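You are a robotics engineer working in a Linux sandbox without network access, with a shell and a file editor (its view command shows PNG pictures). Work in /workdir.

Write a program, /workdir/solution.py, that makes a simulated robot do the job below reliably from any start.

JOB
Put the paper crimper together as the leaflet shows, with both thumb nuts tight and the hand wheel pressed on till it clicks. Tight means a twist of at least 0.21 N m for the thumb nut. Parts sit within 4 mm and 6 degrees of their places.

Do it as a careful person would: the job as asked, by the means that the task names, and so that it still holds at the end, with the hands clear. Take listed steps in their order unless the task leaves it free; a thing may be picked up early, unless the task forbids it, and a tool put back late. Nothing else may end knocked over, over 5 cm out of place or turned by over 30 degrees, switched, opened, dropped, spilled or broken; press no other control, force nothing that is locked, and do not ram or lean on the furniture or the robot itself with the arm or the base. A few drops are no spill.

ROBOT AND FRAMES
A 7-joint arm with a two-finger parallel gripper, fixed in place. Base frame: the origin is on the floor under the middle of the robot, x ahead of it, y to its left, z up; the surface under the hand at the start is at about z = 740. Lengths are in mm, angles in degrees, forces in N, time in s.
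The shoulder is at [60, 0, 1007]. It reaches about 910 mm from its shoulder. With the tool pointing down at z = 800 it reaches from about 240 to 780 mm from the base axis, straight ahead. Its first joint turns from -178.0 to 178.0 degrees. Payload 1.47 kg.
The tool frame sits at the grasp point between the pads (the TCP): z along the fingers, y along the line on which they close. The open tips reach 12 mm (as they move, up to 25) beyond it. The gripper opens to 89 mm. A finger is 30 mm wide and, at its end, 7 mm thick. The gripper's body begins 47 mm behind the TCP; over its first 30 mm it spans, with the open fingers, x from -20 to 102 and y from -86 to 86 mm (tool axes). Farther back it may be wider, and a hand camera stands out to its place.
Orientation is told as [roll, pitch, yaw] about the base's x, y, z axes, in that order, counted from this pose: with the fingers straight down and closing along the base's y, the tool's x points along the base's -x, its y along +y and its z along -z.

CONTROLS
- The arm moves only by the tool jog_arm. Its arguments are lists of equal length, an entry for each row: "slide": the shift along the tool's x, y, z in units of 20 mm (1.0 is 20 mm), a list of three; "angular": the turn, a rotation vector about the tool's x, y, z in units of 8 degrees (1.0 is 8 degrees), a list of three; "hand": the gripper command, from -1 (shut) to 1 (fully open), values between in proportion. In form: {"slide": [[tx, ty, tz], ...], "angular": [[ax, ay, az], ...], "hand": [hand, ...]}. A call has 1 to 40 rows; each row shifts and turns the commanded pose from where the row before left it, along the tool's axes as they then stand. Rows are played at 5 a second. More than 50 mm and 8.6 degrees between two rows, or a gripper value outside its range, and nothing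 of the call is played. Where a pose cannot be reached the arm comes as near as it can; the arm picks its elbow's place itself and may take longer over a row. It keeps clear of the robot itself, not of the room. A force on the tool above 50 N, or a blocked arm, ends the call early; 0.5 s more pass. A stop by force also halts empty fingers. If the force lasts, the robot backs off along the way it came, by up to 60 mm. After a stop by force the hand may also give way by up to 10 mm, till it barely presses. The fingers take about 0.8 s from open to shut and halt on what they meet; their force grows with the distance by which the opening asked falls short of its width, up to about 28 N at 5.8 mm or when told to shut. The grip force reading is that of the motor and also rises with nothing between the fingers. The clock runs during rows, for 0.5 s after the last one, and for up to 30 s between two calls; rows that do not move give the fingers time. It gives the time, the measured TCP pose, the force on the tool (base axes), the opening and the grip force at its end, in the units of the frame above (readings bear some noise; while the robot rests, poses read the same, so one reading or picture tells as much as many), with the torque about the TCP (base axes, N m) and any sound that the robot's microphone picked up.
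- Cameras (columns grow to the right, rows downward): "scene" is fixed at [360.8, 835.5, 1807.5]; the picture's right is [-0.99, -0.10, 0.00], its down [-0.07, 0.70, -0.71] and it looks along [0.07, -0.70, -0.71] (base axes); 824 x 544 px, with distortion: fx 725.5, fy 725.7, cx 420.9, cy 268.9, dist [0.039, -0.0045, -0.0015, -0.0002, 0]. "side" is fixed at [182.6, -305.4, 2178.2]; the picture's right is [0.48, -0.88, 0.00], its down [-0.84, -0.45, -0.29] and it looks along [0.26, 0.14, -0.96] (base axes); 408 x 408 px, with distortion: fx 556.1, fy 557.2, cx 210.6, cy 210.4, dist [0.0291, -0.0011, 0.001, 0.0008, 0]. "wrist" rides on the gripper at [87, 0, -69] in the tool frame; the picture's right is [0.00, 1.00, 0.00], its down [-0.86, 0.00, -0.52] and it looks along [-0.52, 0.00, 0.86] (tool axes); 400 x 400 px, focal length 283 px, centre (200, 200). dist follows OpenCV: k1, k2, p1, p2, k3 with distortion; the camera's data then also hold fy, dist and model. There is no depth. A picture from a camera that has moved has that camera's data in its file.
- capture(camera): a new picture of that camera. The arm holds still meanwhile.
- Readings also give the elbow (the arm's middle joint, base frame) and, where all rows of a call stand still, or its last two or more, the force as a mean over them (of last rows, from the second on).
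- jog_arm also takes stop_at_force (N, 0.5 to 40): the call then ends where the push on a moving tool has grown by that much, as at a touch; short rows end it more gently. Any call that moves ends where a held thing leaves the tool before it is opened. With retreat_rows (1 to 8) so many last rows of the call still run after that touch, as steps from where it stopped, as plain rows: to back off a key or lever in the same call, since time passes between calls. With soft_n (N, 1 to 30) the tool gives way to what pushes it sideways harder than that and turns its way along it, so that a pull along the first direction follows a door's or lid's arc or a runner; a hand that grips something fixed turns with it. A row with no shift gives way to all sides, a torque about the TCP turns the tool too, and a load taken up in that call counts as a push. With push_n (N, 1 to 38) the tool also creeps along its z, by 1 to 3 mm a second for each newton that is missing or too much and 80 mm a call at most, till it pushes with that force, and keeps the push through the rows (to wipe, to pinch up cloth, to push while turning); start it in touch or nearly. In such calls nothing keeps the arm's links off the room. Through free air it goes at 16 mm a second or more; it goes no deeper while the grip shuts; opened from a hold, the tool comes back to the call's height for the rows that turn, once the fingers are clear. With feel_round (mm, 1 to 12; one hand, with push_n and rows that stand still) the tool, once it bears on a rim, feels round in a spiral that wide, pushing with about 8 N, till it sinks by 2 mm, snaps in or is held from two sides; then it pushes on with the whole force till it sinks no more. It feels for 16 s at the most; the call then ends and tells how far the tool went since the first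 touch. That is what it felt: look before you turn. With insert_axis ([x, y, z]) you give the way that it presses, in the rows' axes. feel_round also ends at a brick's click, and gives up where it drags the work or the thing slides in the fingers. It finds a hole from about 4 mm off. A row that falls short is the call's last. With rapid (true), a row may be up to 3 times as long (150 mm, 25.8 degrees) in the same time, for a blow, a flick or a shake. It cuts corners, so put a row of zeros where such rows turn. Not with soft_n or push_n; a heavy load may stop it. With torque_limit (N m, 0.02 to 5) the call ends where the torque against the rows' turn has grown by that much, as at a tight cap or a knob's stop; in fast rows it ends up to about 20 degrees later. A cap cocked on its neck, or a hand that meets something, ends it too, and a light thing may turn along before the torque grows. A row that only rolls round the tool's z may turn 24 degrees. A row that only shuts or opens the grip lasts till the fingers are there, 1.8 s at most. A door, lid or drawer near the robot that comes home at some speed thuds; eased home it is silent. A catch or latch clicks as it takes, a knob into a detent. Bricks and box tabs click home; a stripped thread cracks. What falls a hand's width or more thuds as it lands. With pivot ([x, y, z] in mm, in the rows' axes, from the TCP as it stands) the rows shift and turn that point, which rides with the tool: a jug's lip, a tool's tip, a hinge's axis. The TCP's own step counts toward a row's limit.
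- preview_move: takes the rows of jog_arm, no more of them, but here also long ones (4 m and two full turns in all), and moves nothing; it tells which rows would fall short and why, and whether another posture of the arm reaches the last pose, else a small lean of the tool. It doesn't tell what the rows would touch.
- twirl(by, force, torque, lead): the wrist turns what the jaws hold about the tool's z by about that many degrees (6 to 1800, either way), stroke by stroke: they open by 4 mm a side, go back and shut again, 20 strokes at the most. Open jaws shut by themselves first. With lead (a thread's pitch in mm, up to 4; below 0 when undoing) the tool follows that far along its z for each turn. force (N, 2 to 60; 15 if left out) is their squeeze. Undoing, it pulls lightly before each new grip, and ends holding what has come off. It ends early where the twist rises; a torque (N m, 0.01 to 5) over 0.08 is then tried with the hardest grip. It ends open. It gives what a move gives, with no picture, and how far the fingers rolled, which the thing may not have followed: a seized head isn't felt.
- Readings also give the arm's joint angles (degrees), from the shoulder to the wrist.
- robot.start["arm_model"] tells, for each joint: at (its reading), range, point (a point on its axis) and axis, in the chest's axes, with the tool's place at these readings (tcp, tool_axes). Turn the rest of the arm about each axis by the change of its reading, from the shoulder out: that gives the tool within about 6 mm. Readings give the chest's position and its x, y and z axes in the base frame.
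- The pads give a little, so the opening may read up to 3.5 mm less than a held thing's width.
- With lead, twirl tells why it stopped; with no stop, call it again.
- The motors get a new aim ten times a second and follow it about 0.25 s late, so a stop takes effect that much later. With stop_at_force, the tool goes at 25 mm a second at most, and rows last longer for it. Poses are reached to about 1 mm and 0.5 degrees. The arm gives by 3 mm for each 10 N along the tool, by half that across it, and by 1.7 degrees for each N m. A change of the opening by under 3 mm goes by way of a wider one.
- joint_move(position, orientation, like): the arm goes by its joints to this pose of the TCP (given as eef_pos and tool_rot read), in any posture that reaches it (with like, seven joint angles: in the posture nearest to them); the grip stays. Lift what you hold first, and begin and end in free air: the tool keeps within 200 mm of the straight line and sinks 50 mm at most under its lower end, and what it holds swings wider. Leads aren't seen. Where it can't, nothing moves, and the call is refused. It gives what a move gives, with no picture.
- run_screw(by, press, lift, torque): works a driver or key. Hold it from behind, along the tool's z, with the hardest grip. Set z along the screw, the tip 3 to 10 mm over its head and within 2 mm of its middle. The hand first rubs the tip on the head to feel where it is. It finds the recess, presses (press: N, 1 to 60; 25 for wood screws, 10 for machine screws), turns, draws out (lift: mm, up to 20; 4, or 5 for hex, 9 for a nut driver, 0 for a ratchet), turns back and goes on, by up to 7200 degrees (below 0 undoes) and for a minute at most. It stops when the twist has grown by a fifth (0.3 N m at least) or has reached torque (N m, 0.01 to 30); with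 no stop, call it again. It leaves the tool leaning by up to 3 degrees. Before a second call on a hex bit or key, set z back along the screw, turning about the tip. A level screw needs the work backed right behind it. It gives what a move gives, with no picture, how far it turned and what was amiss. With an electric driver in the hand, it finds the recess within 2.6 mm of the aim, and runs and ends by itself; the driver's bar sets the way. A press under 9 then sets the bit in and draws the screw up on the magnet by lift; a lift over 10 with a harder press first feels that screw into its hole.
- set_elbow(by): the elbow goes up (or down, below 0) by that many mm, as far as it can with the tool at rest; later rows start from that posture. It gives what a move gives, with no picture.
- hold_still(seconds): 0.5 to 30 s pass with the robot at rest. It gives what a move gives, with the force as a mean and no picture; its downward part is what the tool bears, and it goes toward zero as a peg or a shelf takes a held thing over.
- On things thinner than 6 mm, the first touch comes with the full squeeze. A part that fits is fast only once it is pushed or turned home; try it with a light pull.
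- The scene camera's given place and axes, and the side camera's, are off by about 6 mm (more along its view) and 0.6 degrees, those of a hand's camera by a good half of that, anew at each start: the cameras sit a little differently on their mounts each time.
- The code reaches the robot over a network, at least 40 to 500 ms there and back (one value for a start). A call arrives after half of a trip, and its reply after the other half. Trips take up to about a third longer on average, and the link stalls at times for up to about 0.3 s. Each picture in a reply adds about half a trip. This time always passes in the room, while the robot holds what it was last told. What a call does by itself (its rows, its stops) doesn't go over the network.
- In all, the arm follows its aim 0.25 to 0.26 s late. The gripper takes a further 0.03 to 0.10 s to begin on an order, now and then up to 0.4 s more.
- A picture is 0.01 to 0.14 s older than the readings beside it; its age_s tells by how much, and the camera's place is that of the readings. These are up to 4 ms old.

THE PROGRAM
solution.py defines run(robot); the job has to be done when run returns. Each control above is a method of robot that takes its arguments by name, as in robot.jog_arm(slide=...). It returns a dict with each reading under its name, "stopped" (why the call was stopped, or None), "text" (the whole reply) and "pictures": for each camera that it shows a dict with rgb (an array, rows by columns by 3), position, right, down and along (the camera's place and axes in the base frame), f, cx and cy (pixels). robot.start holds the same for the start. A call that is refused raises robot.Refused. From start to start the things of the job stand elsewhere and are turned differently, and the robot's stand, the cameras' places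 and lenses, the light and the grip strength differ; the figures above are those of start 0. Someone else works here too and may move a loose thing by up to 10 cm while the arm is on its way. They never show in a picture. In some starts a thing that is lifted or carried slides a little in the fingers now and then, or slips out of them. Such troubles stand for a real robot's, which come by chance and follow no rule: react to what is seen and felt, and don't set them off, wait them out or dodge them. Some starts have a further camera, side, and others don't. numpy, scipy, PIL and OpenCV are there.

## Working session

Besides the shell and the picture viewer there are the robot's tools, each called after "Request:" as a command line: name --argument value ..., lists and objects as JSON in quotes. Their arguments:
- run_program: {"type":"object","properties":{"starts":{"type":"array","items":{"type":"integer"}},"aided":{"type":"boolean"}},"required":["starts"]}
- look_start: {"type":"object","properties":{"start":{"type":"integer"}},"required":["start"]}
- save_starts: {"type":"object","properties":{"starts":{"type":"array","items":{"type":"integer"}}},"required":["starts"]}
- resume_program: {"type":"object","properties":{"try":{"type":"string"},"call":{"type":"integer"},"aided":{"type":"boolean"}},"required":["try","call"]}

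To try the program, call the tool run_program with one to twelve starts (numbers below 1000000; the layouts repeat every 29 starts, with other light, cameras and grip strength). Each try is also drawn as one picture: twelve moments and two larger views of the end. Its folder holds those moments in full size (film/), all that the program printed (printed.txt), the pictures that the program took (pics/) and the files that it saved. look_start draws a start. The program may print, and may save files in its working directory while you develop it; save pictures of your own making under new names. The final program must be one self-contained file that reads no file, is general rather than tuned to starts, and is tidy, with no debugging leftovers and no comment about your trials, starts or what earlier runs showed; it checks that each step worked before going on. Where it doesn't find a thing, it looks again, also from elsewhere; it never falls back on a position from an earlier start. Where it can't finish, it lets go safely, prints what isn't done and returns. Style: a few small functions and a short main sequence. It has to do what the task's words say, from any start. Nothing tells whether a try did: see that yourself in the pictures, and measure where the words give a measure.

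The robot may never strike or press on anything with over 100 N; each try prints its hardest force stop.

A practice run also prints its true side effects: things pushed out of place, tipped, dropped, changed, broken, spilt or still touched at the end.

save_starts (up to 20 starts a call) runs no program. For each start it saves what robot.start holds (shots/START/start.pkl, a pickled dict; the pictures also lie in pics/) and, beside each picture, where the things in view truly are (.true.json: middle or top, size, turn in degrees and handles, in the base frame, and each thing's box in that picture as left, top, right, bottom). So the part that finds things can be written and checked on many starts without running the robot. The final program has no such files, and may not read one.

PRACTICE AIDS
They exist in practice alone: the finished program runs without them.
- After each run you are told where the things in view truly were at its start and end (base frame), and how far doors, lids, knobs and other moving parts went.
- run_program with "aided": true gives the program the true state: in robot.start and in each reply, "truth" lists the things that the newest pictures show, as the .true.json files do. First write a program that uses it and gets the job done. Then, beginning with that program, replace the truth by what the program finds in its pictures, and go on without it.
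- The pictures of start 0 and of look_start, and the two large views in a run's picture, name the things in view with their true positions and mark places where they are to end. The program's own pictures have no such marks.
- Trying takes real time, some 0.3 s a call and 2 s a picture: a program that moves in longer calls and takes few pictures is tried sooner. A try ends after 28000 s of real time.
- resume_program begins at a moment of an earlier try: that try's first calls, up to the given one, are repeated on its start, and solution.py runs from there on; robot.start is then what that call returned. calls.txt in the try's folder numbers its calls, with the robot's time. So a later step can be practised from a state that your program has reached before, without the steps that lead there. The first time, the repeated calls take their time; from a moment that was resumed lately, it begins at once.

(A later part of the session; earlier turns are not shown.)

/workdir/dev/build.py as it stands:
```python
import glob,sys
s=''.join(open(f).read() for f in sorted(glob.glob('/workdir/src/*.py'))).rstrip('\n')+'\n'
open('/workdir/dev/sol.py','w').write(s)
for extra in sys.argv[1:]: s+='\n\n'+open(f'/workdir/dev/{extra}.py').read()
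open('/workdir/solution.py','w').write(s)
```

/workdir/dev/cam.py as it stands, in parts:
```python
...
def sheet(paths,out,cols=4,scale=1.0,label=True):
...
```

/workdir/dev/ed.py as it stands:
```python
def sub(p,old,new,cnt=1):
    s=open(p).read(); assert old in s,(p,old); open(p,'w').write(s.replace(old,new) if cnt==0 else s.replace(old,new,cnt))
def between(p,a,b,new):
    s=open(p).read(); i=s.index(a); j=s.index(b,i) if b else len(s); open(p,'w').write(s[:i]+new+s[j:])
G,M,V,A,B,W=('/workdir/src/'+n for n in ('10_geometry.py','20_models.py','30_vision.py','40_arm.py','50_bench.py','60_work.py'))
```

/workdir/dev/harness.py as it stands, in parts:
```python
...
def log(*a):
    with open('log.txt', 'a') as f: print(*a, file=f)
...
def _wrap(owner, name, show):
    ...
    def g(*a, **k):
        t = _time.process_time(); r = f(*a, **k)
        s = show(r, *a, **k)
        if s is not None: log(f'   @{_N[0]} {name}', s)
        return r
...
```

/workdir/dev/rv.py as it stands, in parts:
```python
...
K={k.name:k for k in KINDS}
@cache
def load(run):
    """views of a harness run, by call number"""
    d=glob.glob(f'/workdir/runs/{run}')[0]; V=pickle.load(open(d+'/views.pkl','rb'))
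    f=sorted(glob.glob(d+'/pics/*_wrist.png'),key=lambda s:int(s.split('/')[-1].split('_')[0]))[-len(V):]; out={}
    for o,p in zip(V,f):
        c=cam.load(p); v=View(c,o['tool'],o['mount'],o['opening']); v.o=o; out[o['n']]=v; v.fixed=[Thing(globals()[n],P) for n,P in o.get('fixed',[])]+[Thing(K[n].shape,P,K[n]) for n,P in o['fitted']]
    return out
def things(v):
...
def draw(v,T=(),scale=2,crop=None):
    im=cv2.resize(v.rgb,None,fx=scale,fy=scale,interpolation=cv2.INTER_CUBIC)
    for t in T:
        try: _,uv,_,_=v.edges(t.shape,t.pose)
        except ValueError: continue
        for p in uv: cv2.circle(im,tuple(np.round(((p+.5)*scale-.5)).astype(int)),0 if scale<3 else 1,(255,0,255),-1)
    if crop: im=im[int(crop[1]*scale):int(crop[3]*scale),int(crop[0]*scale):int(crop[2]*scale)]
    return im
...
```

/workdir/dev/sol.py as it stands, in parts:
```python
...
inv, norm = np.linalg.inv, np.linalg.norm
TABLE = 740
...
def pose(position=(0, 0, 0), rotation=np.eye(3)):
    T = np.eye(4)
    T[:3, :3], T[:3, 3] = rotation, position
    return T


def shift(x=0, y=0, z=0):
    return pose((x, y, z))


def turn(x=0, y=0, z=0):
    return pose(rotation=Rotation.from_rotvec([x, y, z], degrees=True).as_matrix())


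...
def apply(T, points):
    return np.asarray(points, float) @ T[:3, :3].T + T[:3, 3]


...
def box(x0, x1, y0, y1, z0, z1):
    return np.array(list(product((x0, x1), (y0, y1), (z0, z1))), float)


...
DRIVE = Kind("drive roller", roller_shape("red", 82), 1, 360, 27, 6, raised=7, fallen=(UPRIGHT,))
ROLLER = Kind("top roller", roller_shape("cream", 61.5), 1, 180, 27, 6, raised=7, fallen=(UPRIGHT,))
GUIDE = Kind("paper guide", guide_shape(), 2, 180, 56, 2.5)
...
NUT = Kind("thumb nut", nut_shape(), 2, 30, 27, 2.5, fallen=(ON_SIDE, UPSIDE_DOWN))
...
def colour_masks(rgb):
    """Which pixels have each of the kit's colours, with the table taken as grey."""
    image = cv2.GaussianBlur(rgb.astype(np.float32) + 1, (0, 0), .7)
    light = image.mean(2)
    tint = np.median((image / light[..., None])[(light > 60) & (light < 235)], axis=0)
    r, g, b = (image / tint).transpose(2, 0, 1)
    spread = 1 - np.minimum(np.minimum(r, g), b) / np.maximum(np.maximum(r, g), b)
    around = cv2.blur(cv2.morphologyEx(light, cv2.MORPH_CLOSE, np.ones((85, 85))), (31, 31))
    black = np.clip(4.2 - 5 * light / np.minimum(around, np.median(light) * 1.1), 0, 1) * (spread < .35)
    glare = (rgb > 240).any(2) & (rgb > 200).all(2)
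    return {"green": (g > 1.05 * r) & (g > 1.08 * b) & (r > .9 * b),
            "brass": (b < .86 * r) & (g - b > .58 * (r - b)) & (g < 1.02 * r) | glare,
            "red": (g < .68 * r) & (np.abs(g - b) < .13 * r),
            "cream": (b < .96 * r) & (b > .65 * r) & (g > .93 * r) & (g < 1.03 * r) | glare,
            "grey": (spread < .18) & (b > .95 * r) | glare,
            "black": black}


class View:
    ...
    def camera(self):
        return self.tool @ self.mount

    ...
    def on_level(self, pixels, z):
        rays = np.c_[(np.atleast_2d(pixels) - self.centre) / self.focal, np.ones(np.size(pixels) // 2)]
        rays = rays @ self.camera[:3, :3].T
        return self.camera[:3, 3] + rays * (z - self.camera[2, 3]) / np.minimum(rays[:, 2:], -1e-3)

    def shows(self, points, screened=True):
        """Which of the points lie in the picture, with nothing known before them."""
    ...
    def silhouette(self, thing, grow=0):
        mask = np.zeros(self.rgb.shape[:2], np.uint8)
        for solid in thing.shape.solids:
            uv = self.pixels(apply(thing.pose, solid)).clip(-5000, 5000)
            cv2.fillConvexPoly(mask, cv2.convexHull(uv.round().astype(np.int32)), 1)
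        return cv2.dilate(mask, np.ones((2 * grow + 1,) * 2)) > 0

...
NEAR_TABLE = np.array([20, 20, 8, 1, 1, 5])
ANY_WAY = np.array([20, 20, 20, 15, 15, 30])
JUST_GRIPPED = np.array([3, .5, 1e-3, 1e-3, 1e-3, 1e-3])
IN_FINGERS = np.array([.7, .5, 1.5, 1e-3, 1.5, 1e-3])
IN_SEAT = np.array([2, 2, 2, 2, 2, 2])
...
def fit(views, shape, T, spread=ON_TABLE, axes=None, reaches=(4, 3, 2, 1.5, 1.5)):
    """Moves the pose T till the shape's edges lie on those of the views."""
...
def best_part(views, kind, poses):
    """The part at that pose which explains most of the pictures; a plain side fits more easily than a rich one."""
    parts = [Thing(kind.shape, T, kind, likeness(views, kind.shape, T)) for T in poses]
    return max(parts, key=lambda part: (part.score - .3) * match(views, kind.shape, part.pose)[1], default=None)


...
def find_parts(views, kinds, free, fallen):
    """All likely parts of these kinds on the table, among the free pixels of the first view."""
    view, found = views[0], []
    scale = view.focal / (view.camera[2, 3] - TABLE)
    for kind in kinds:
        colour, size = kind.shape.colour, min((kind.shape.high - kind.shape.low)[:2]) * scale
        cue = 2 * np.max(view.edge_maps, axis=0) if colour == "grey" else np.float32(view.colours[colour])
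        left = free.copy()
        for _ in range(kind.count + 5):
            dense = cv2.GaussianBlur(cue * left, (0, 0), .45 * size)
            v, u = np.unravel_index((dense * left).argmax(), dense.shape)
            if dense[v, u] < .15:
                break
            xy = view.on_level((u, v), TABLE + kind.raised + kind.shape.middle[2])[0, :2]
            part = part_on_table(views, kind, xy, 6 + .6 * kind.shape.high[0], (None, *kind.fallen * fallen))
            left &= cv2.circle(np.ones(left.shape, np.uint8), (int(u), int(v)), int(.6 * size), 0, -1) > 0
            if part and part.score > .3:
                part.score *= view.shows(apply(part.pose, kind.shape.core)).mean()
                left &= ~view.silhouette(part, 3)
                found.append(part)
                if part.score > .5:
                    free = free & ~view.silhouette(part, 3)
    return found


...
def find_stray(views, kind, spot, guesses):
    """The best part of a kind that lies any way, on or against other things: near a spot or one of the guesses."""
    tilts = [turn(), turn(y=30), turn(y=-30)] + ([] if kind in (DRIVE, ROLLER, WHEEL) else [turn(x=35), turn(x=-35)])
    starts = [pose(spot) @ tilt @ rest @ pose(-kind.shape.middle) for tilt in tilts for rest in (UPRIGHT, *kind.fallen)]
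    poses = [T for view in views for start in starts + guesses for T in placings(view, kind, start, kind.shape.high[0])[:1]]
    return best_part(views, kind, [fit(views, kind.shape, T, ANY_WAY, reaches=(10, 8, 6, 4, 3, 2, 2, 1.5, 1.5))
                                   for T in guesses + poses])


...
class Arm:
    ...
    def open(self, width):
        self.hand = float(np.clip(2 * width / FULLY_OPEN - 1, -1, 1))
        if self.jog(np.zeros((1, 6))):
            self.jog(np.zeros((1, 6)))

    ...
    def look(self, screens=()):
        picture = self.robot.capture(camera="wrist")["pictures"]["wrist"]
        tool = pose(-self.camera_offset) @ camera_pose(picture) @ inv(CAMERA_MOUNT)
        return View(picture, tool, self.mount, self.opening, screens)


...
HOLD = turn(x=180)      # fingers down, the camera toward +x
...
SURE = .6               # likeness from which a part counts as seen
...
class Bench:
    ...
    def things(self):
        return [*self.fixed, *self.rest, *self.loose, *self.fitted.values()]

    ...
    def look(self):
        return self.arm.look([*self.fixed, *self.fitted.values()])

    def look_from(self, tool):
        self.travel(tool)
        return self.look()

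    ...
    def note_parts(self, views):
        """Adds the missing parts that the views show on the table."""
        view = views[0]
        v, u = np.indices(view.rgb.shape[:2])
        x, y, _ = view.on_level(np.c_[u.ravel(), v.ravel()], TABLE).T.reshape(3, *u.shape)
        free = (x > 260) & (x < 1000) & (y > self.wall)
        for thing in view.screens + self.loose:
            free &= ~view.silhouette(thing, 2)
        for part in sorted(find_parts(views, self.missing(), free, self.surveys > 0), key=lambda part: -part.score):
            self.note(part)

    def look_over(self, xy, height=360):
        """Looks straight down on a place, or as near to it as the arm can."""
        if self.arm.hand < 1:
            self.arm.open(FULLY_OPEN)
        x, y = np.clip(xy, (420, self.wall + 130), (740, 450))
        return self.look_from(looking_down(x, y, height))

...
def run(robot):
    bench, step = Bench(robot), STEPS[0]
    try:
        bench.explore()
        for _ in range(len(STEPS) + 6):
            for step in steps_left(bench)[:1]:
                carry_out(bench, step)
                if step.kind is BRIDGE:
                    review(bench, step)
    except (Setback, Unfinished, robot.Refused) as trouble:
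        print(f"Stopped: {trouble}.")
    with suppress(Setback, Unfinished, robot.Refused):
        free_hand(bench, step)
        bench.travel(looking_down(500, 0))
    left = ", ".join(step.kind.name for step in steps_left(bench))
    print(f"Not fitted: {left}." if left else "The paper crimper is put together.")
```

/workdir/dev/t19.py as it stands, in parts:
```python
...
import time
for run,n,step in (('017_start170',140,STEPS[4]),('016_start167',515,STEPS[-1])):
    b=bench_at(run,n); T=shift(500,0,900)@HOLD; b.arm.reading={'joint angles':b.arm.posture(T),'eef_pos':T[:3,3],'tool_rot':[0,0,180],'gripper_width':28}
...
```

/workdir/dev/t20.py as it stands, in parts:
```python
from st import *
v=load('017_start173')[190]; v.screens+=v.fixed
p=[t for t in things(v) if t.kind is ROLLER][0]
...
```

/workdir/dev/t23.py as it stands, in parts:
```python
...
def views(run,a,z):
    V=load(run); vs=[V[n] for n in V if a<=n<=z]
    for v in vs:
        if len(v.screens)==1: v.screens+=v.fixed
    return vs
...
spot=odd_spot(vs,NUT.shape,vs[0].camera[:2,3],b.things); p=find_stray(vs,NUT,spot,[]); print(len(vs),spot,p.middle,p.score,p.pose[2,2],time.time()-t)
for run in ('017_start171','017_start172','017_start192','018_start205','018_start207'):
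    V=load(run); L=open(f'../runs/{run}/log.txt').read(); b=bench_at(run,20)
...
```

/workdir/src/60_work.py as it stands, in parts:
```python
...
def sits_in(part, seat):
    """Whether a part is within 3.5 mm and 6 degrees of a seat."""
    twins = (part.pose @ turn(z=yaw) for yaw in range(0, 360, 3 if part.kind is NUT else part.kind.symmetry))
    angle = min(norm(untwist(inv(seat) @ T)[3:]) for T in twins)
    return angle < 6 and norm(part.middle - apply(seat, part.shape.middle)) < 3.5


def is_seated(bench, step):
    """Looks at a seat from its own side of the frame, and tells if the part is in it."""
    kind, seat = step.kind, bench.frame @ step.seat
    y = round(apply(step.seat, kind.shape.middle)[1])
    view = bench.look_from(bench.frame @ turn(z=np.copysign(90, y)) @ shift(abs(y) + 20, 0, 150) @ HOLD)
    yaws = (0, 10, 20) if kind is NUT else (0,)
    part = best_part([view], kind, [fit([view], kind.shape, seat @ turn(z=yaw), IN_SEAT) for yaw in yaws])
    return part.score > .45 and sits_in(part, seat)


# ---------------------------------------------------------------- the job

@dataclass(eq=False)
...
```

View /workdir/v/b.png

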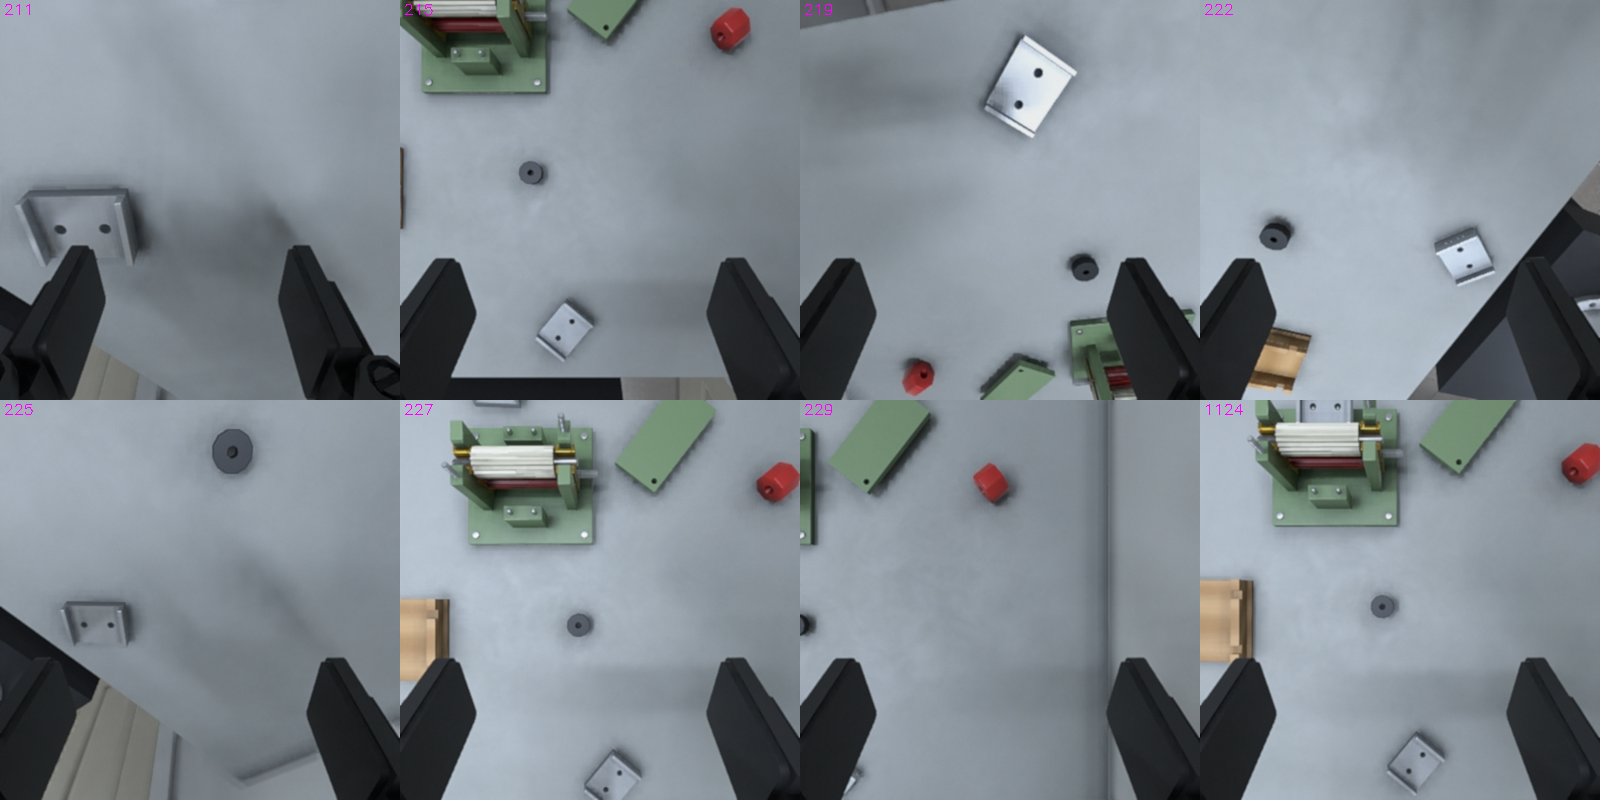

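View /workdir/v/a.png

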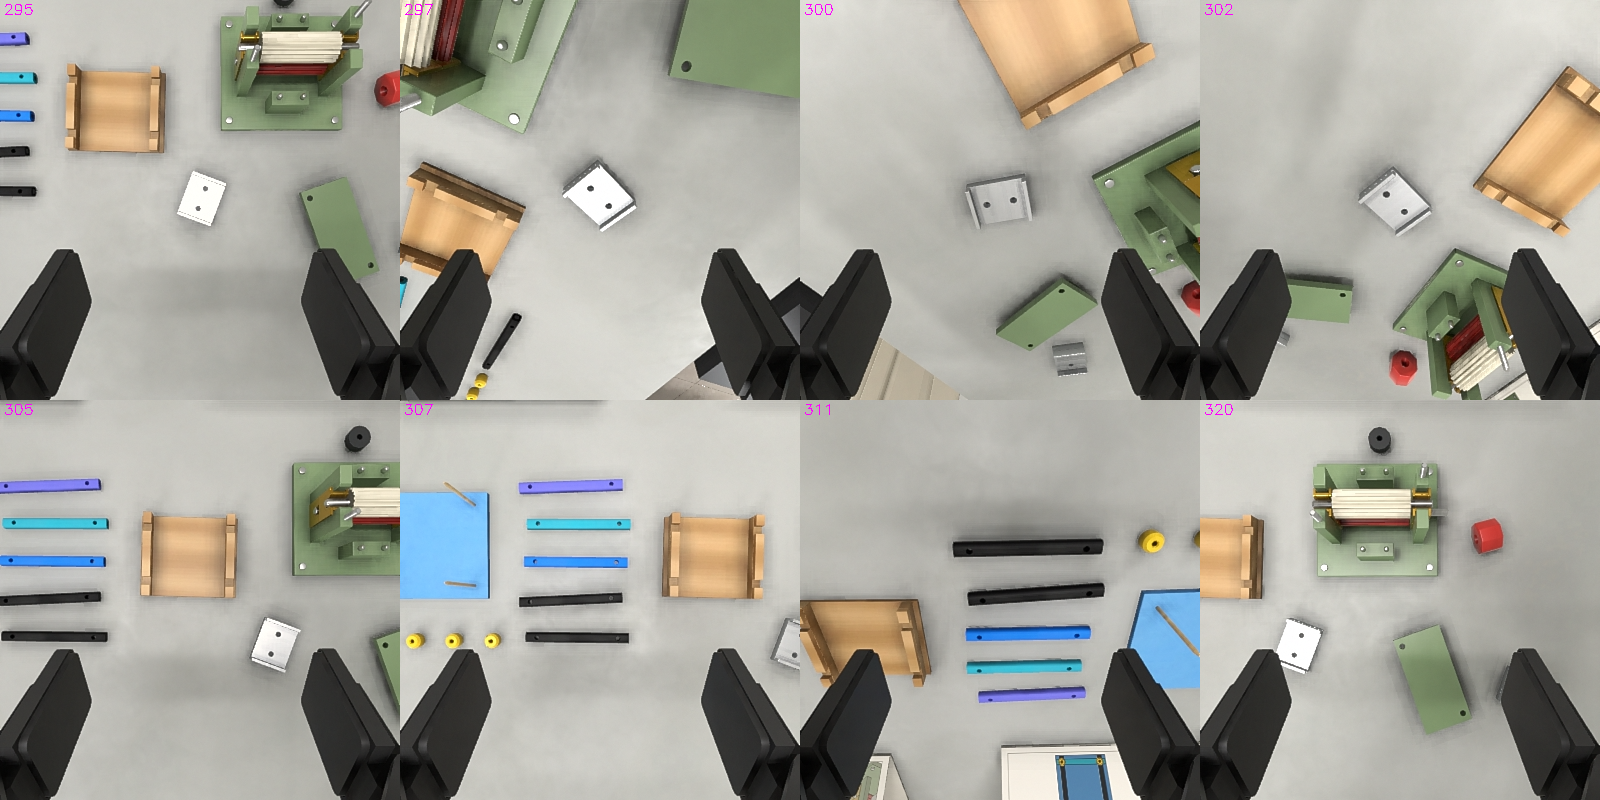

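```bash
cd /workdir/dev && cat > t24.py <<'E'
"""recall of find_parts per kind on straight-down views of aided runs"""
from rv import *
import sol,time,random
from multiprocessing import Pool
def cases():
    out=[]
    for d in sorted(glob.glob('/workdir/runs/01[5-9]_start*')):
        try: V=pickle.load(open(d+'/views.pkl','rb'))
        except Exception: continue
        c=[o['n'] for o in V if o.get('truth') and o.get('fixed') and abs((o['tool']@o['mount'])[2,2])>.99 and (o['tool']@o['mount'])[2,3]>1050 and not o['held']]
        random.Random(1).shuffle(c)
        if c: out.append((d.split('/')[-1],c[:int(sys.argv[2])]))
    out+=[('019_start229',[215,227,1122]),('019_start231',[295,305])]
    return out
def one(a):
    run,ns=a; V=load(run); res=[]
    for n in ns:
        v=V[n]; v.screens+=v.fixed; wall=v.fixed[1].pose[1,3]
        vv,u=np.indices(v.rgb.shape[:2]); x,y,_=v.on_level(np.c_[u.ravel(),vv.ravel()],TABLE).T.reshape(3,*u.shape)
        free=(x>XMIN)&(x<1000)&(y>wall)
        kind=K[sys.argv[1]]
        for t in v.screens+[t for t in things(v) if t.kind is not kind]: free&=~v.silhouette(t,2)
        tr=[t for t in v.o['truth'] if t['name']==kind.name and t['centre'][2]<760 and v.shows(np.array(t['centre'])+box(-20,20,-20,20,-5,5)).all()]
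        t0=time.process_time(); found=[p for p in find_parts([v],[kind],free,True) if p.score>SURE]; dt=time.process_time()-t0
        hit=[any(norm(p.middle-t['centre'])<8 for p in found) for t in tr]
        false=[p for p in found if not any(t['name']==kind.name and norm(p.middle-t['centre'])<12 for t in v.o['truth'])]
        res.append((run,n,hit,len(false),dt))
    load.cache_clear()
    return res
XMIN=int(sys.argv[3])
if __name__=='__main__':
    with Pool(2) as P: R=sum(P.map(one,cases(),1),[])
    print('views',len(R),'parts',sum(len(r[2]) for r in R),'hit',sum(sum(r[2]) for r in R),'false',sum(r[3] for r in R),'time',np.mean([r[4] for r in R]))
    print('miss',[(r[0][1:3]+'_'+r[0][9:],r[1]) for r in R if not all(r[2])]); print('false',[(r[0][1:3]+'_'+r[0][9:],r[1]) for r in R if r[3]])
E
time OMP_NUM_THREADS=1 python t24.py "paper guide" 6 260
```

```text
Still running in the background as job /tmp/bash_jobs.1000/a3c97117b2ff (pid 6358).
```

```bash
cat /tmp/bash_jobs.1000/a3c97117b2ff/std*
```

```text
real	9m59.757s
user	19m13.549s
sys	0m22.456s
views 160 parts 70 hit 62 false 16 time 5.9955492463499995
miss [('17_173', 251), ('17_173', 261), ('18_206', 148), ('19_231', 295), ('19_231', 305), ('19_229', 215), ('19_231', 295), ('19_231', 305)]
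false [('16_150', 309), ('16_163', 441), ('16_166', 635), ('16_166', 627), ('17_170', 242), ('17_170', 257), ('17_197', 315), ('18_200', 602), ('18_201', 228), ('18_205', 518), ('18_205', 482), ('19_231', 307), ('19_231', 37), ('19_231', 305), ('19_231', 305)]
```

```bash
cd /workdir/dev && cat > t25.py <<'E'
from rv import *
import sol
C=[('017_start173',251),('018_start206',148),('016_start150',309),('016_start163',441),('016_start166',635),('017_start170',242),('017_start197',315),('018_start200',602),('018_start201',228),('018_start205',518),('019_start231',307),('019_start231',305)]
ims=[]
for run,n in C:
    v=load(run)[n]; load.cache_clear(); v.screens+=v.fixed; wall=v.fixed[1].pose[1,3]
    vv,u=np.indices(v.rgb.shape[:2]); x,y,_=v.on_level(np.c_[u.ravel(),vv.ravel()],TABLE).T.reshape(3,*u.shape)
    free=(x>260)&(x<1000)&(y>wall)
    for t in v.screens+[t for t in things(v) if t.kind is not GUIDE]: free&=~v.silhouette(t,2)
    found=[p for p in find_parts([v],[GUIDE],free,True) if p.score>SURE]
    im=draw(v,found,1).copy(); cv2.putText(im,f'{run[1:3]}_{run[9:]} {n} '+' '.join(f'{p.score:.2f}{"" if p.upright else "F"}' for p in found),(3,14),0,.5,(255,0,255),1); ims.append(im)
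cam.sheet(ims,'/workdir/v/a.png',4,1,False)
E
time OMP_NUM_THREADS=1 python t25.py
```

```text
real	2m55.884s
user	2m51.421s
sys	0m3.323s
```

View /workdir/v/a.png

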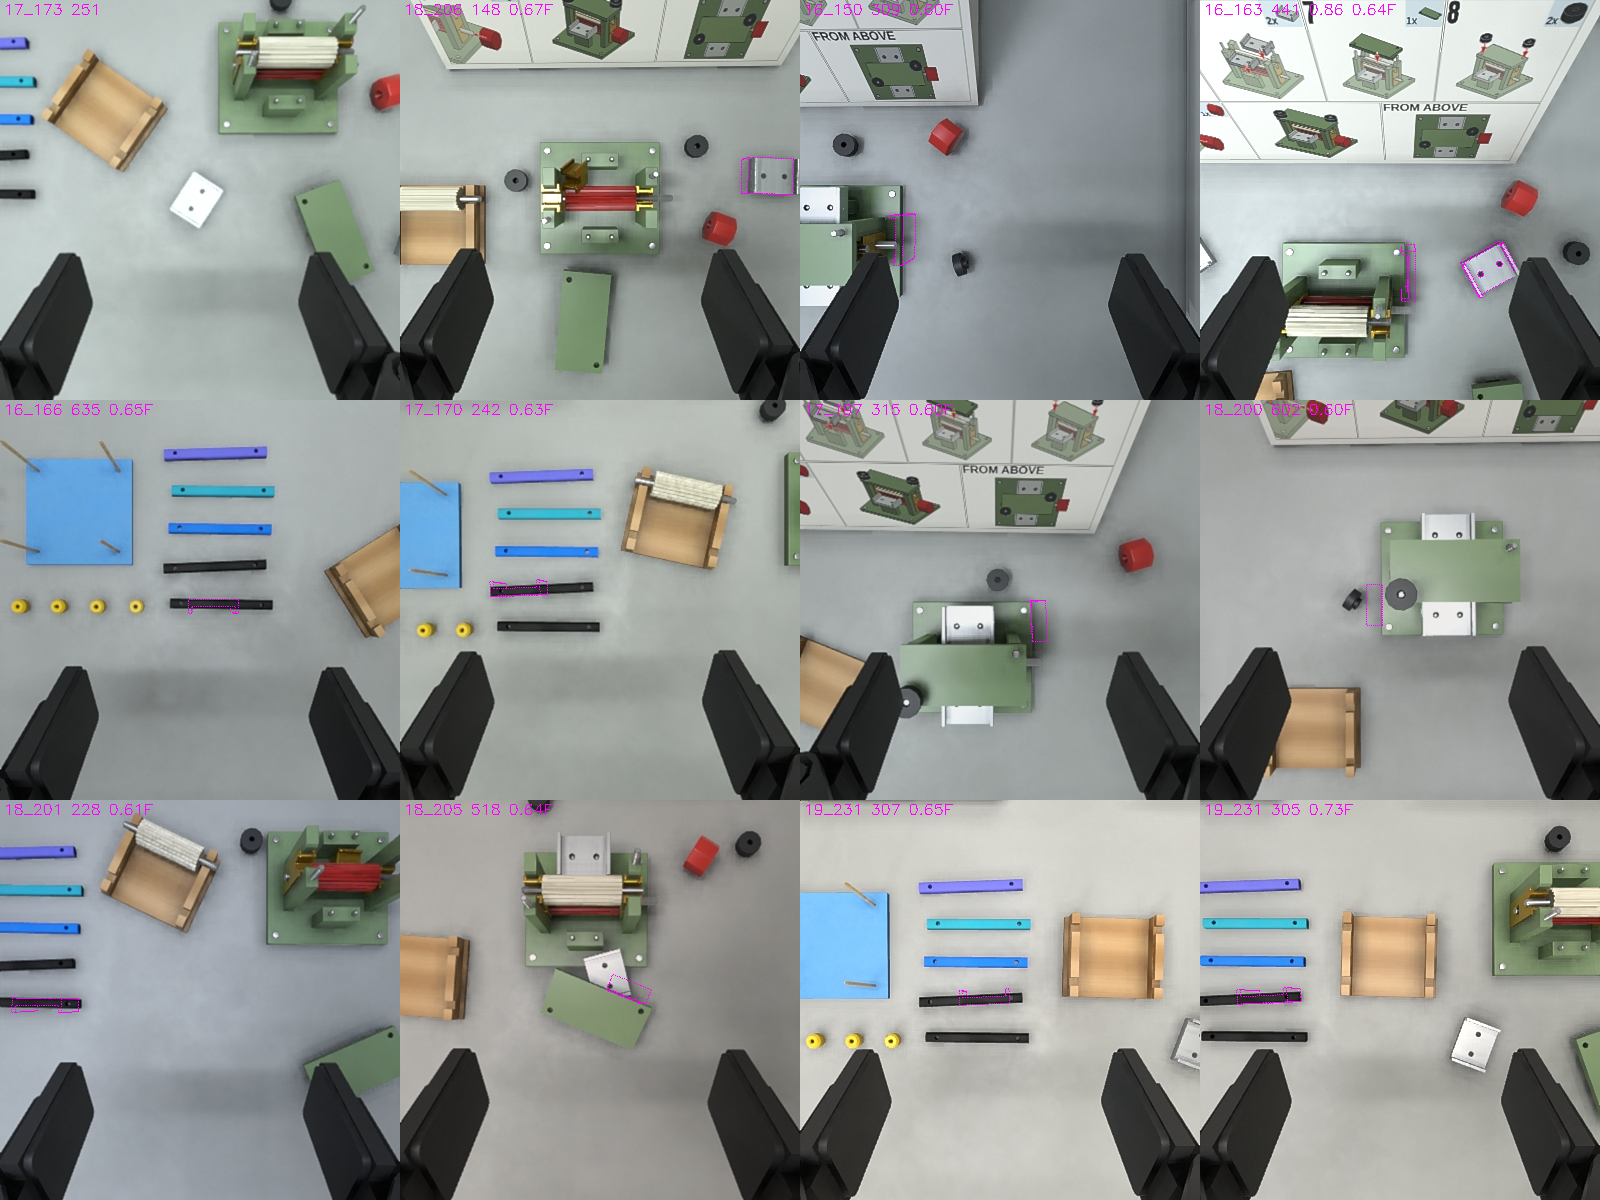

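```bash
cd /workdir && python - <<'E'
import sys; sys.path.insert(0,'dev')
from ed import *
sub(V,"""    black = np.clip(4.2 - 5 * light / np.minimum(around, np.median(light) * 1.1), 0, 1) * (spread < .35)
""","""    shade = light / np.minimum(around, np.median(light) * 1.1)
""")
sub(V,""""grey": (spread < .18) & (b > .95 * r) | glare,
            "black": black}""",""""grey": (spread < .18) & (b > .95 * r) & (shade > .4) | glare,
            "black": np.clip(4.2 - 5 * shade, 0, 1) * (spread < .35)}""")
sub(V,"""        colour, size = kind.shape.colour, min((kind.shape.high - kind.shape.low)[:2]) * scale
        cue = 2 * np.max(view.edge_maps, axis=0) if colour == "grey" else np.float32(view.colours[colour])
        left = free.copy()
""","""        cue, size = np.float32(view.colours[kind.shape.colour]), min((kind.shape.high - kind.shape.low)[:2]) * scale
        if kind.shape.colour == "grey":     # like the table, so only edges with grey on both sides tell
            cue = 2 * np.max(view.edge_maps, axis=0) * cv2.erode(cue, np.ones((7, 7)))
        left = free.copy()
""")
sub(B,"free = (x > 260) & (x < 1000) & (y > self.wall)","free = (x > 200) & (x < 1000) & (y > self.wall)")
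sub(B,"x, y = np.clip(xy, (420, self.wall + 130), (740, 450))","x, y = np.clip(xy, (400, self.wall + 130), (740, 450))")
E
python dev/build.py harness; cd dev; python - <<'E'
s=open('rv.py').read()
s=s.replace("""    for o,p in zip(V,f):
        c=cam.load(p);""","""    for o,p in zip(V,f):
        if only and o['n'] not in only: continue
        c=cam.load(p);""").replace("def load(run):","def load(run,only=()):")
open('rv.py','w').write(s)
s=open('t24.py').read().replace("V=load(run); res","V=load(run,tuple(ns)); res"); open('t24.py','w').write(s)
E
time OMP_NUM_THREADS=1 python t24.py "paper guide" 6 200
```

```text
Still running in the background as job /tmp/bash_jobs.1000/793762cdc0c2 (pid 6416).
```

```bash
cd /workdir && python - <<'E'
import sys; sys.path.insert(0,'dev')
from ed import *
sub(V,"ANY_WAY = np.array([20, 20, 20, 15, 15, 30])\n","ANY_WAY = np.array([20, 20, 20, 18, 18, 25])\nUNROLLED = np.array([20, 20, 20, 1e-3, 18, 25])     # it does not show how far a roller has rolled\n")
sub(V,"""    return best_part(views, kind, [fit(views, kind.shape, T, ANY_WAY, reaches=(10, 8, 6, 4, 3, 2, 2, 1.5, 1.5))
                                   for T in guesses + poses])
""","""    spread, reaches = UNROLLED if kind in (DRIVE, ROLLER) else ANY_WAY, (10, 8, 6, 4, 3, 2, 2, 1.5, 1.5)
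    return best_part(views, kind, [fit(views, kind.shape, T, spread, T @ pose(kind.shape.middle), reaches)
                                   for T in guesses + poses])
""")
between(W,"def is_seated(bench, step):","# ---------------------------------------------------------------- the job",'''def is_seated(bench, step):
    """Looks at a seat from two sides, and tells if the part is in it."""
    kind, seat, views = step.kind, bench.frame @ step.seat, [bench.look()]
    y = apply(step.seat, kind.shape.middle)[1]
    side = y if abs(y) > 20 else -apply(inv(bench.frame), views[0].camera[:3, 3])[1]
    views.append(bench.look_from(bench.frame @ turn(z=np.copysign(90, side)) @ shift(abs(y) + 20, 0, 150) @ HOLD))
    yaws = (0, 10, 20) if kind is NUT else (0,)
    part = best_part(views, kind, [fit(views, kind.shape, seat @ turn(z=yaw), IN_SEAT) for yaw in yaws])
    return part.score > .45 and sits_in(part, seat)


''')
E
grep -n "the job$" -B14 -A3 src/60_work.py; cat dev/ed.py; grep -h "sits_in" runs/019_start22[4-8]/log.txt | grep True | awk '{print $4,$5,$NF}' | sort | awk '{k=$1" "$2; a[k]=a[k]" "$3} END{for(k in a) print k,a[k]}'
```

```text
294-    return angle < 6 and norm(part.middle - apply(seat, part.shape.middle)) < 3.5
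295-
296-
297-def is_seated(bench, step):
298-    """Looks at a seat from two sides, and tells if the part is in it."""
299-    kind, seat, views = step.kind, bench.frame @ step.seat, [bench.look()]
300-    y = apply(step.seat, kind.shape.middle)[1]
301-    side = y if abs(y) > 20 else -apply(inv(bench.frame), views[0].camera[:3, 3])[1]
302-    views.append(bench.look_from(bench.frame @ turn(z=np.copysign(90, side)) @ shift(abs(y) + 20, 0, 150) @ HOLD))
303-    yaws = (0, 10, 20) if kind is NUT else (0,)
304-    part = best_part(views, kind, [fit(views, kind.shape, seat @ turn(z=yaw), IN_SEAT) for yaw in yaws])
305-    return part.score > .45 and sits_in(part, seat)
306-
307-
308:# ---------------------------------------------------------------- the job
309-
310-@dataclass(eq=False)
311-class Step:
def sub(p,old,new,cnt=1):
    s=open(p).read(); assert old in s,(p,old); open(p,'w').write(s.replace(old,new) if cnt==0 else s.replace(old,new,cnt))
def between(p,a,b,new):
    s=open(p).read(); i=s.index(a); j=s.index(b,i) if b else len(s); open(p,'w').write(s[:i]+new+s[j:])
G,M,V,A,B,W=('/workdir/src/'+n for n in ('10_geometry.py','20_models.py','30_vision.py','40_arm.py','50_bench.py','60_work.py'))
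bearing block  s0.79 s0.83 s0.85 s0.85 s0.85 s0.86 s0.86 s0.86 s0.87 s0.87 s0.87 s0.88 s0.89 s0.90 s0.90 s0.91 s0.92 s0.92 s0.92 s0.92
paper guide  s0.80 s0.81 s0.83 s0.83 s0.84 s0.84 s0.84 s0.85 s0.85 s0.85 s0.86 s0.86 s0.87 s0.87 s0.87 s0.87 s0.88 s0.88 s0.89 s0.89
drive roller  s0.74 s0.77 s0.79 s0.81 s0.81
bridge plate  s0.87 s0.90 s0.91 s0.91 s0.92
top roller  s0.68 s0.69 s0.71 s0.73 s0.78
```

```bash
cat /tmp/bash_jobs.1000/793762cdc0c2/std*
```

```text
real	10m51.072s
user	21m11.341s
sys	0m4.759s
views 160 parts 70 hit 69 false 8 time 7.874448007725003
miss [('19_231', 37)]
false [('16_150', 309), ('16_163', 441), ('16_166', 635), ('17_170', 257), ('18_199', 700), ('18_200', 602), ('18_205', 518), ('18_205', 482)]
```

```bash
cd /workdir && python - <<'E'
import sys; sys.path.insert(0,'dev')
from ed import *
sub(W,"    except (Setback, Unfinished, robot.Refused) as trouble:\n","    except Exception as trouble:\n")
s=open('dev/harness.py').read()
s=s.replace("""        t = _time.process_time(); r = f(*a, **k)
""","""        try: r = f(*a, **k)
        except (Setback, Unfinished): raise
        except Exception: log(_tb.format_exc()); raise
""")
open('dev/harness.py','w').write(s)
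E
python dev/build.py harness && python -c "import solution"
```

```text
(no output)
```

Request:
run_program --starts '[253,254,255,256,257,258,260]' --aided true

```text
start 253: the program ran to its end; ended at 624 s after 302 calls; force stops 0; side effects: none; picture: runs/020_start253/film.png
truly, at the start (base frame, mm): bearing block middle [778.0, 69.0, 754.0], turned -155.0 degrees; bearing block middle [619.0, 59.0, 754.0], turned -102.0 degrees; bearing block middle [619.0, -47.0, 754.0], turned 34.0 degrees; bearing block middle [675.0, 70.0, 754.0], turned -125.0 degrees; drive roller middle [483.0, -20.0, 761.0], turned -148.0 degrees; top roller middle [532.0, 22.0, 761.0], turned -148.0 degrees; paper guide middle [422.0, -148.0, 748.0], turned 109.0 degrees; paper guide middle [634.0, -345.0, 748.0], turned 58.0 degrees; bridge plate middle [494.0, -372.0, 750.0], turned -147.0 degrees; thumb nut middle [499.0, -248.0, 747.0], turned 16.0 degrees; thumb nut middle [752.0, -506.0, 747.0], turned -103.0 degrees; hand wheel middle [719.0, -428.0, 758.0], turned 99.0 degrees; roller rest middle [504.0, 5.0, 751.0], turned -58.0 degrees
truly, at the end (base frame, mm): bearing block middle [617.0, -209.0, 800.0], turned -90.0 degrees; bearing block middle [619.0, -211.0, 772.0], turned -90.0 degrees; bearing block middle [618.0, -110.0, 772.0], turned -90.0 degrees; bearing block middle [618.0, -110.0, 800.0], turned -90.0 degrees; drive roller middle [618.0, -171.0, 780.0], turned -180.0 degrees; top roller middle [617.0, -161.0, 808.0], turned 0.0 degrees; paper guide middle [661.0, -160.0, 792.0], turned 90.0 degrees; paper guide middle [575.0, -161.0, 792.0], turned 90.0 degrees; bridge plate middle [618.0, -160.0, 825.0], turned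 -90.0 degrees; thumb nut middle [597.0, -110.0, 842.0], turned 19.0 degrees; thumb nut middle [817.0, -482.0, 747.0], turned -128.0 degrees; hand wheel middle [719.0, -428.0, 758.0], turned 99.0 degrees; roller rest middle [504.0, 5.0, 751.0], turned -58.0 degrees; black straw middle [473.0, 213.0, 745.0], turned -91.0 degrees; black straw middle [520.0, 221.0, 745.0], turned -88.0 degrees; blue straw middle [567.0, 215.0, 745.0], turned -91.0 degrees
Stopped: the arm has no clear way.
Not fitted: thumb nut, hand wheel.

start 254: the program ran to its end; ended at 913 s after 381 calls; force stops 0; side effects: none; picture: runs/020_start254/film.png
truly, at the start (base frame, mm): bearing block middle [519.0, -110.0, 754.0], turned -63.0 degrees; bearing block middle [576.0, -102.0, 754.0], turned 41.0 degrees; bearing block middle [584.0, -210.0, 754.0], turned 123.0 degrees; bearing block middle [419.0, -41.0, 754.0], turned 151.0 degrees; drive roller middle [610.0, 58.0, 761.0], turned 166.0 degrees; top roller middle [674.0, 52.0, 761.0], turned 166.0 degrees; paper guide middle [605.0, -327.0, 748.0], turned -44.0 degrees; paper guide middle [772.0, -476.0, 748.0], turned -57.0 degrees; bridge plate middle [653.0, -428.0, 750.0], turned -166.0 degrees; thumb nut middle [680.0, -268.0, 747.0], turned -58.0 degrees; thumb nut middle [498.0, -239.0, 747.0], turned -103.0 degrees; hand wheel middle [884.0, -291.0, 758.0], turned 128.0 degrees
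truly, at the end (base frame, mm): bearing block middle [668.0, -160.0, 772.0], turned -91.0 degrees; bearing block middle [668.0, -59.0, 800.0], turned -90.0 degrees; bearing block middle [668.0, -160.0, 800.0], turned -90.0 degrees; bearing block middle [668.0, -59.0, 772.0], turned 90.0 degrees; drive roller middle [667.0, -121.0, 780.0], turned -180.0 degrees; top roller middle [669.0, -108.0, 808.0], turned 180.0 degrees; paper guide middle [711.0, -111.0, 792.0], turned -90.0 degrees; paper guide middle [625.0, -109.0, 792.0], turned -90.0 degrees; bridge plate middle [668.0, -109.0, 825.0], turned -90.0 degrees; thumb nut middle [689.0, -160.0, 842.0], turned 73.0 degrees; thumb nut middle [647.0, -60.0, 842.0], turned -146.0 degrees; hand wheel middle [668.0, -192.0, 780.0], turned 179.0 degrees; roller rest middle [642.0, 60.0, 751.0], turned -104.0 degrees; black straw middle [523.0, 263.0, 745.0], turned -91.0 degrees; black straw middle [570.0, 271.0, 745.0], turned -88.0 degrees; blue straw middle [617.0, 265.0, 745.0], turned -91.0 degrees
The paper crimper is put together.

start 255: the program ran to its end; ended at 1025 s after 441 calls; force stops 0; side effects: none; picture: runs/020_start255/film.png
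truly, at the start (base frame, mm): bearing block middle [539.0, -35.0, 754.0], turned 46.0 degrees; bearing block middle [625.0, -148.0, 754.0], turned -57.0 degrees; bearing block middle [774.0, -108.0, 754.0], turned -164.0 degrees; bearing block middle [479.0, 0.0, 754.0], turned 160.0 degrees; drive roller middle [593.0, 179.0, 761.0], turned 158.0 degrees; top roller middle [656.0, 163.0, 761.0], turned 158.0 degrees; paper guide middle [717.0, -176.0, 748.0], turned 130.0 degrees; paper guide middle [603.0, -294.0, 748.0], turned 100.0 degrees; bridge plate middle [476.0, -162.0, 750.0], turned 74.0 degrees; thumb nut middle [678.0, -332.0, 747.0], turned 12.0 degrees; thumb nut middle [765.0, -42.0, 747.0], turned 4.0 degrees; hand wheel middle [794.0, -210.0, 758.0], turned 106.0 degrees
truly, at the end (base frame, mm): bearing block middle [668.0, -60.0, 772.0], turned 90.0 degrees; bearing block middle [668.0, 41.0, 800.0], turned 90.0 degrees; bearing block middle [669.0, -60.0, 800.0], turned -90.0 degrees; bearing block middle [668.0, 41.0, 772.0], turned 90.0 degrees; drive roller middle [668.0, -22.0, 780.0], turned -180.0 degrees; top roller middle [669.0, -10.0, 808.0], turned 0.0 degrees; paper guide middle [626.0, -10.0, 792.0], turned 90.0 degrees; paper guide middle [711.0, -10.0, 792.0], turned 90.0 degrees; bridge plate middle [668.0, -11.0, 825.0], turned -90.0 degrees; thumb nut middle [647.0, 40.0, 842.0], turned -6.0 degrees; thumb nut middle [689.0, -60.0, 842.0], turned 14.0 degrees; hand wheel middle [669.0, -92.0, 780.0], turned 3.0 degrees; roller rest middle [627.0, 176.0, 751.0], turned -113.0 degrees
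The paper crimper is put together.

start 256: the program ran to its end; ended at 898 s after 347 calls; force stops 0; side effects: none; picture: runs/020_start256/film.png
truly, at the start (base frame, mm): bearing block middle [699.0, 49.0, 754.0], turned 137.0 degrees; bearing block middle [417.0, 131.0, 754.0], turned -88.0 degrees; bearing block middle [696.0, 134.0, 754.0], turned 47.0 degrees; bearing block middle [762.0, 198.0, 754.0], turned 67.0 degrees; drive roller middle [527.0, 141.0, 761.0], turned 174.0 degrees; top roller middle [591.0, 144.0, 761.0], turned 174.0 degrees; paper guide middle [718.0, -188.0, 748.0], turned 77.0 degrees; paper guide middle [494.0, -205.0, 748.0], turned 152.0 degrees; bridge plate middle [555.0, -353.0, 750.0], turned -54.0 degrees; thumb nut middle [635.0, -193.0, 747.0], turned 17.0 degrees; thumb nut middle [458.0, -62.0, 747.0], turned 26.0 degrees; hand wheel middle [672.0, -363.0, 758.0], turned 78.0 degrees; black straw middle [473.0, 313.0, 745.0], turned -91.0 degrees; black straw middle [520.0, 321.0, 745.0], turned -88.0 degrees; blue straw middle [567.0, 315.0, 745.0], turned -91.0 degrees; roller rest middle [559.0, 148.0, 751.0], turned -96.0 degrees
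truly, at the end (base frame, mm): bearing block middle [618.0, -110.0, 772.0], turned 90.0 degrees; bearing block middle [618.0, -9.0, 772.0], turned -90.0 degrees; bearing block middle [618.0, -9.0, 800.0], turned 90.0 degrees; bearing block middle [618.0, -110.0, 800.0], turned 90.0 degrees; drive roller middle [618.0, -72.0, 780.0], turned -180.0 degrees; top roller middle [618.0, -61.0, 808.0], turned 0.0 degrees; paper guide middle [575.0, -61.0, 792.0], turned 90.0 degrees; paper guide middle [661.0, -61.0, 792.0], turned 90.0 degrees; bridge plate middle [617.0, -60.0, 825.0], turned -90.0 degrees; thumb nut middle [639.0, -110.0, 842.0], turned -17.0 degrees; thumb nut middle [597.0, -10.0, 842.0], turned -8.0 degrees; hand wheel middle [618.0, -142.0, 780.0], turned 179.0 degrees; roller rest middle [559.0, 147.0, 751.0], turned -96.0 degrees; black straw middle [473.0, 313.0, 745.0], turned -91.0 degrees
The paper crimper is put together.

start 257: the program ran to its end; ended at 871 s after 398 calls; force stops 0; side effects: none; picture: runs/020_start257/film.png
truly, at the start (base frame, mm): bearing block middle [745.0, 105.0, 754.0], turned -41.0 degrees; bearing block middle [513.0, 229.0, 754.0], turned -92.0 degrees; bearing block middle [499.0, 179.0, 754.0], turned -27.0 degrees; bearing block middle [723.0, 62.0, 754.0], turned -79.0 degrees; drive roller middle [572.0, 350.0, 761.0], turned 167.0 degrees; top roller middle [637.0, 346.0, 761.0], turned 167.0 degrees; paper guide middle [778.0, -191.0, 748.0], turned 110.0 degrees; paper guide middle [469.0, 77.0, 748.0], turned 93.0 degrees; bridge plate middle [574.0, -7.0, 750.0], turned -36.0 degrees; thumb nut middle [544.0, -184.0, 747.0], turned -93.0 degrees; thumb nut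 middle [742.0, 235.0, 747.0], turned -145.0 degrees; hand wheel middle [680.0, -159.0, 758.0], turned 92.0 degrees
truly, at the end (base frame, mm): bearing block middle [618.0, 191.0, 800.0], turned 90.0 degrees; bearing block middle [618.0, 91.0, 772.0], turned -90.0 degrees; bearing block middle [618.0, 191.0, 772.0], turned -90.0 degrees; bearing block middle [618.0, 90.0, 800.0], turned -90.0 degrees; drive roller middle [618.0, 129.0, 780.0], turned -180.0 degrees; top roller middle [618.0, 140.0, 808.0], turned 0.0 degrees; paper guide middle [575.0, 140.0, 792.0], turned 90.0 degrees; paper guide middle [661.0, 140.0, 792.0], turned 90.0 degrees; bridge plate middle [618.0, 140.0, 825.0], turned -90.0 degrees; thumb nut middle [597.0, 190.0, 842.0], turned -138.0 degrees; thumb nut middle [639.0, 90.0, 842.0], turned 133.0 degrees; hand wheel middle [618.0, 58.0, 780.0], turned 180.0 degrees
The paper crimper is put together.

start 258: the program ran to its end; ended at 885 s after 386 calls; force stops 0; side effects: none; picture: runs/020_start258/film.png
truly, at the start (base frame, mm): bearing block middle [752.0, 169.0, 754.0], turned -97.0 degrees; bearing block middle [730.0, 20.0, 754.0], turned 49.0 degrees; bearing block middle [548.0, -87.0, 754.0], turned -81.0 degrees; bearing block middle [701.0, 294.0, 754.0], turned -123.0 degrees; drive roller middle [401.0, 193.0, 761.0], turned 180.0 degrees; top roller middle [465.0, 202.0, 761.0], turned 180.0 degrees; paper guide middle [741.0, 81.0, 748.0], turned 88.0 degrees; paper guide middle [352.0, -100.0, 748.0], turned 143.0 degrees; bridge plate middle [671.0, -121.0, 750.0], turned 142.0 degrees; thumb nut middle [866.0, -224.0, 747.0], turned 15.0 degrees; thumb nut middle [450.0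, -17.0, 747.0], turned 6.0 degrees; hand wheel middle [617.0, -252.0, 758.0], turned 130.0 degrees
truly, at the end (base frame, mm): bearing block middle [618.0, -10.0, 800.0], turned 90.0 degrees; bearing block middle [618.0, -10.0, 772.0], turned 90.0 degrees; bearing block middle [618.0, 91.0, 772.0], turned -90.0 degrees; bearing block middle [619.0, 91.0, 800.0], turned -90.0 degrees; drive roller middle [618.0, 28.0, 780.0], turned -180.0 degrees; top roller middle [619.0, 39.0, 808.0], turned 0.0 degrees; paper guide middle [575.0, 40.0, 792.0], turned 89.0 degrees; paper guide middle [661.0, 40.0, 792.0], turned 90.0 degrees; bridge plate middle [617.0, 40.0, 825.0], turned 90.0 degrees; thumb nut middle [639.0, -10.0, 842.0], turned -143.0 degrees; thumb nut middle [597.0, 90.0, 842.0], turned -8.0 degrees; hand wheel middle [618.0, -42.0, 780.0], turned 14.0 degrees; roller rest middle [432.0, 202.0, 751.0], turned -90.0 degrees
The paper crimper is put together.

start 260: the program ran to its end; ended at 970 s after 426 calls; force stops 0; side effects: none; picture: runs/020_start260/film.png
truly, at the start (base frame, mm): bearing block middle [463.0, -90.0, 754.0], turned -84.0 degrees; bearing block middle [678.0, -7.0, 754.0], turned -174.0 degrees; bearing block middle [731.0, -261.0, 754.0], turned -141.0 degrees; bearing block middle [362.0, -58.0, 754.0], turned 148.0 degrees; drive roller middle [540.0, 86.0, 761.0], turned 178.0 degrees; top roller middle [604.0, 94.0, 761.0], turned 178.0 degrees; paper guide middle [461.0, -13.0, 748.0], turned 157.0 degrees; paper guide middle [405.0, -293.0, 748.0], turned 71.0 degrees; bridge plate middle [422.0, -176.0, 750.0], turned 21.0 degrees; thumb nut middle [790.0, -441.0, 747.0], turned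 110.0 degrees; thumb nut middle [716.0, -114.0, 747.0], turned -1.0 degrees; hand wheel middle [595.0, -243.0, 758.0], turned 105.0 degrees; black straw middle [473.0, 263.0, 745.0], turned -91.0 degrees; roller rest middle [571.0, 95.0, 751.0], turned -92.0 degrees; black straw middle [520.0, 271.0, 745.0], turned -88.0 degrees; blue straw middle [567.0, 265.0, 745.0], turned -91.0 degrees
truly, at the end (base frame, mm): bearing block middle [618.0, -160.0, 772.0], turned -90.0 degrees; bearing block middle [618.0, -59.0, 800.0], turned -90.0 degrees; bearing block middle [618.0, -160.0, 800.0], turned -90.0 degrees; bearing block middle [618.0, -59.0, 772.0], turned 90.0 degrees; drive roller middle [618.0, -121.0, 780.0], turned 180.0 degrees; top roller middle [618.0, -110.0, 808.0], turned 0.0 degrees; paper guide middle [661.0, -110.0, 792.0], turned 90.0 degrees; paper guide middle [576.0, -110.0, 792.0], turned 90.0 degrees; bridge plate middle [618.0, -111.0, 825.0], turned -90.0 degrees; thumb nut middle [639.0, -160.0, 842.0], turned 109.0 degrees; thumb nut middle [597.0, -60.0, 842.0], turned -133.0 degrees; hand wheel middle [617.0, -192.0, 780.0], turned 179.0 degrees; roller rest middle [572.0, 95.0, 751.0], turned -91.0 degrees; black straw middle [473.0, 263.0, 745.0], turned -91.0 degrees; black straw middle [520.0, 271.0, 745.0], turned -88.0 degrees; blue straw middle [567.0, 265.0, 745.0], turned -91.0 degrees
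The paper crimper is put together.
```

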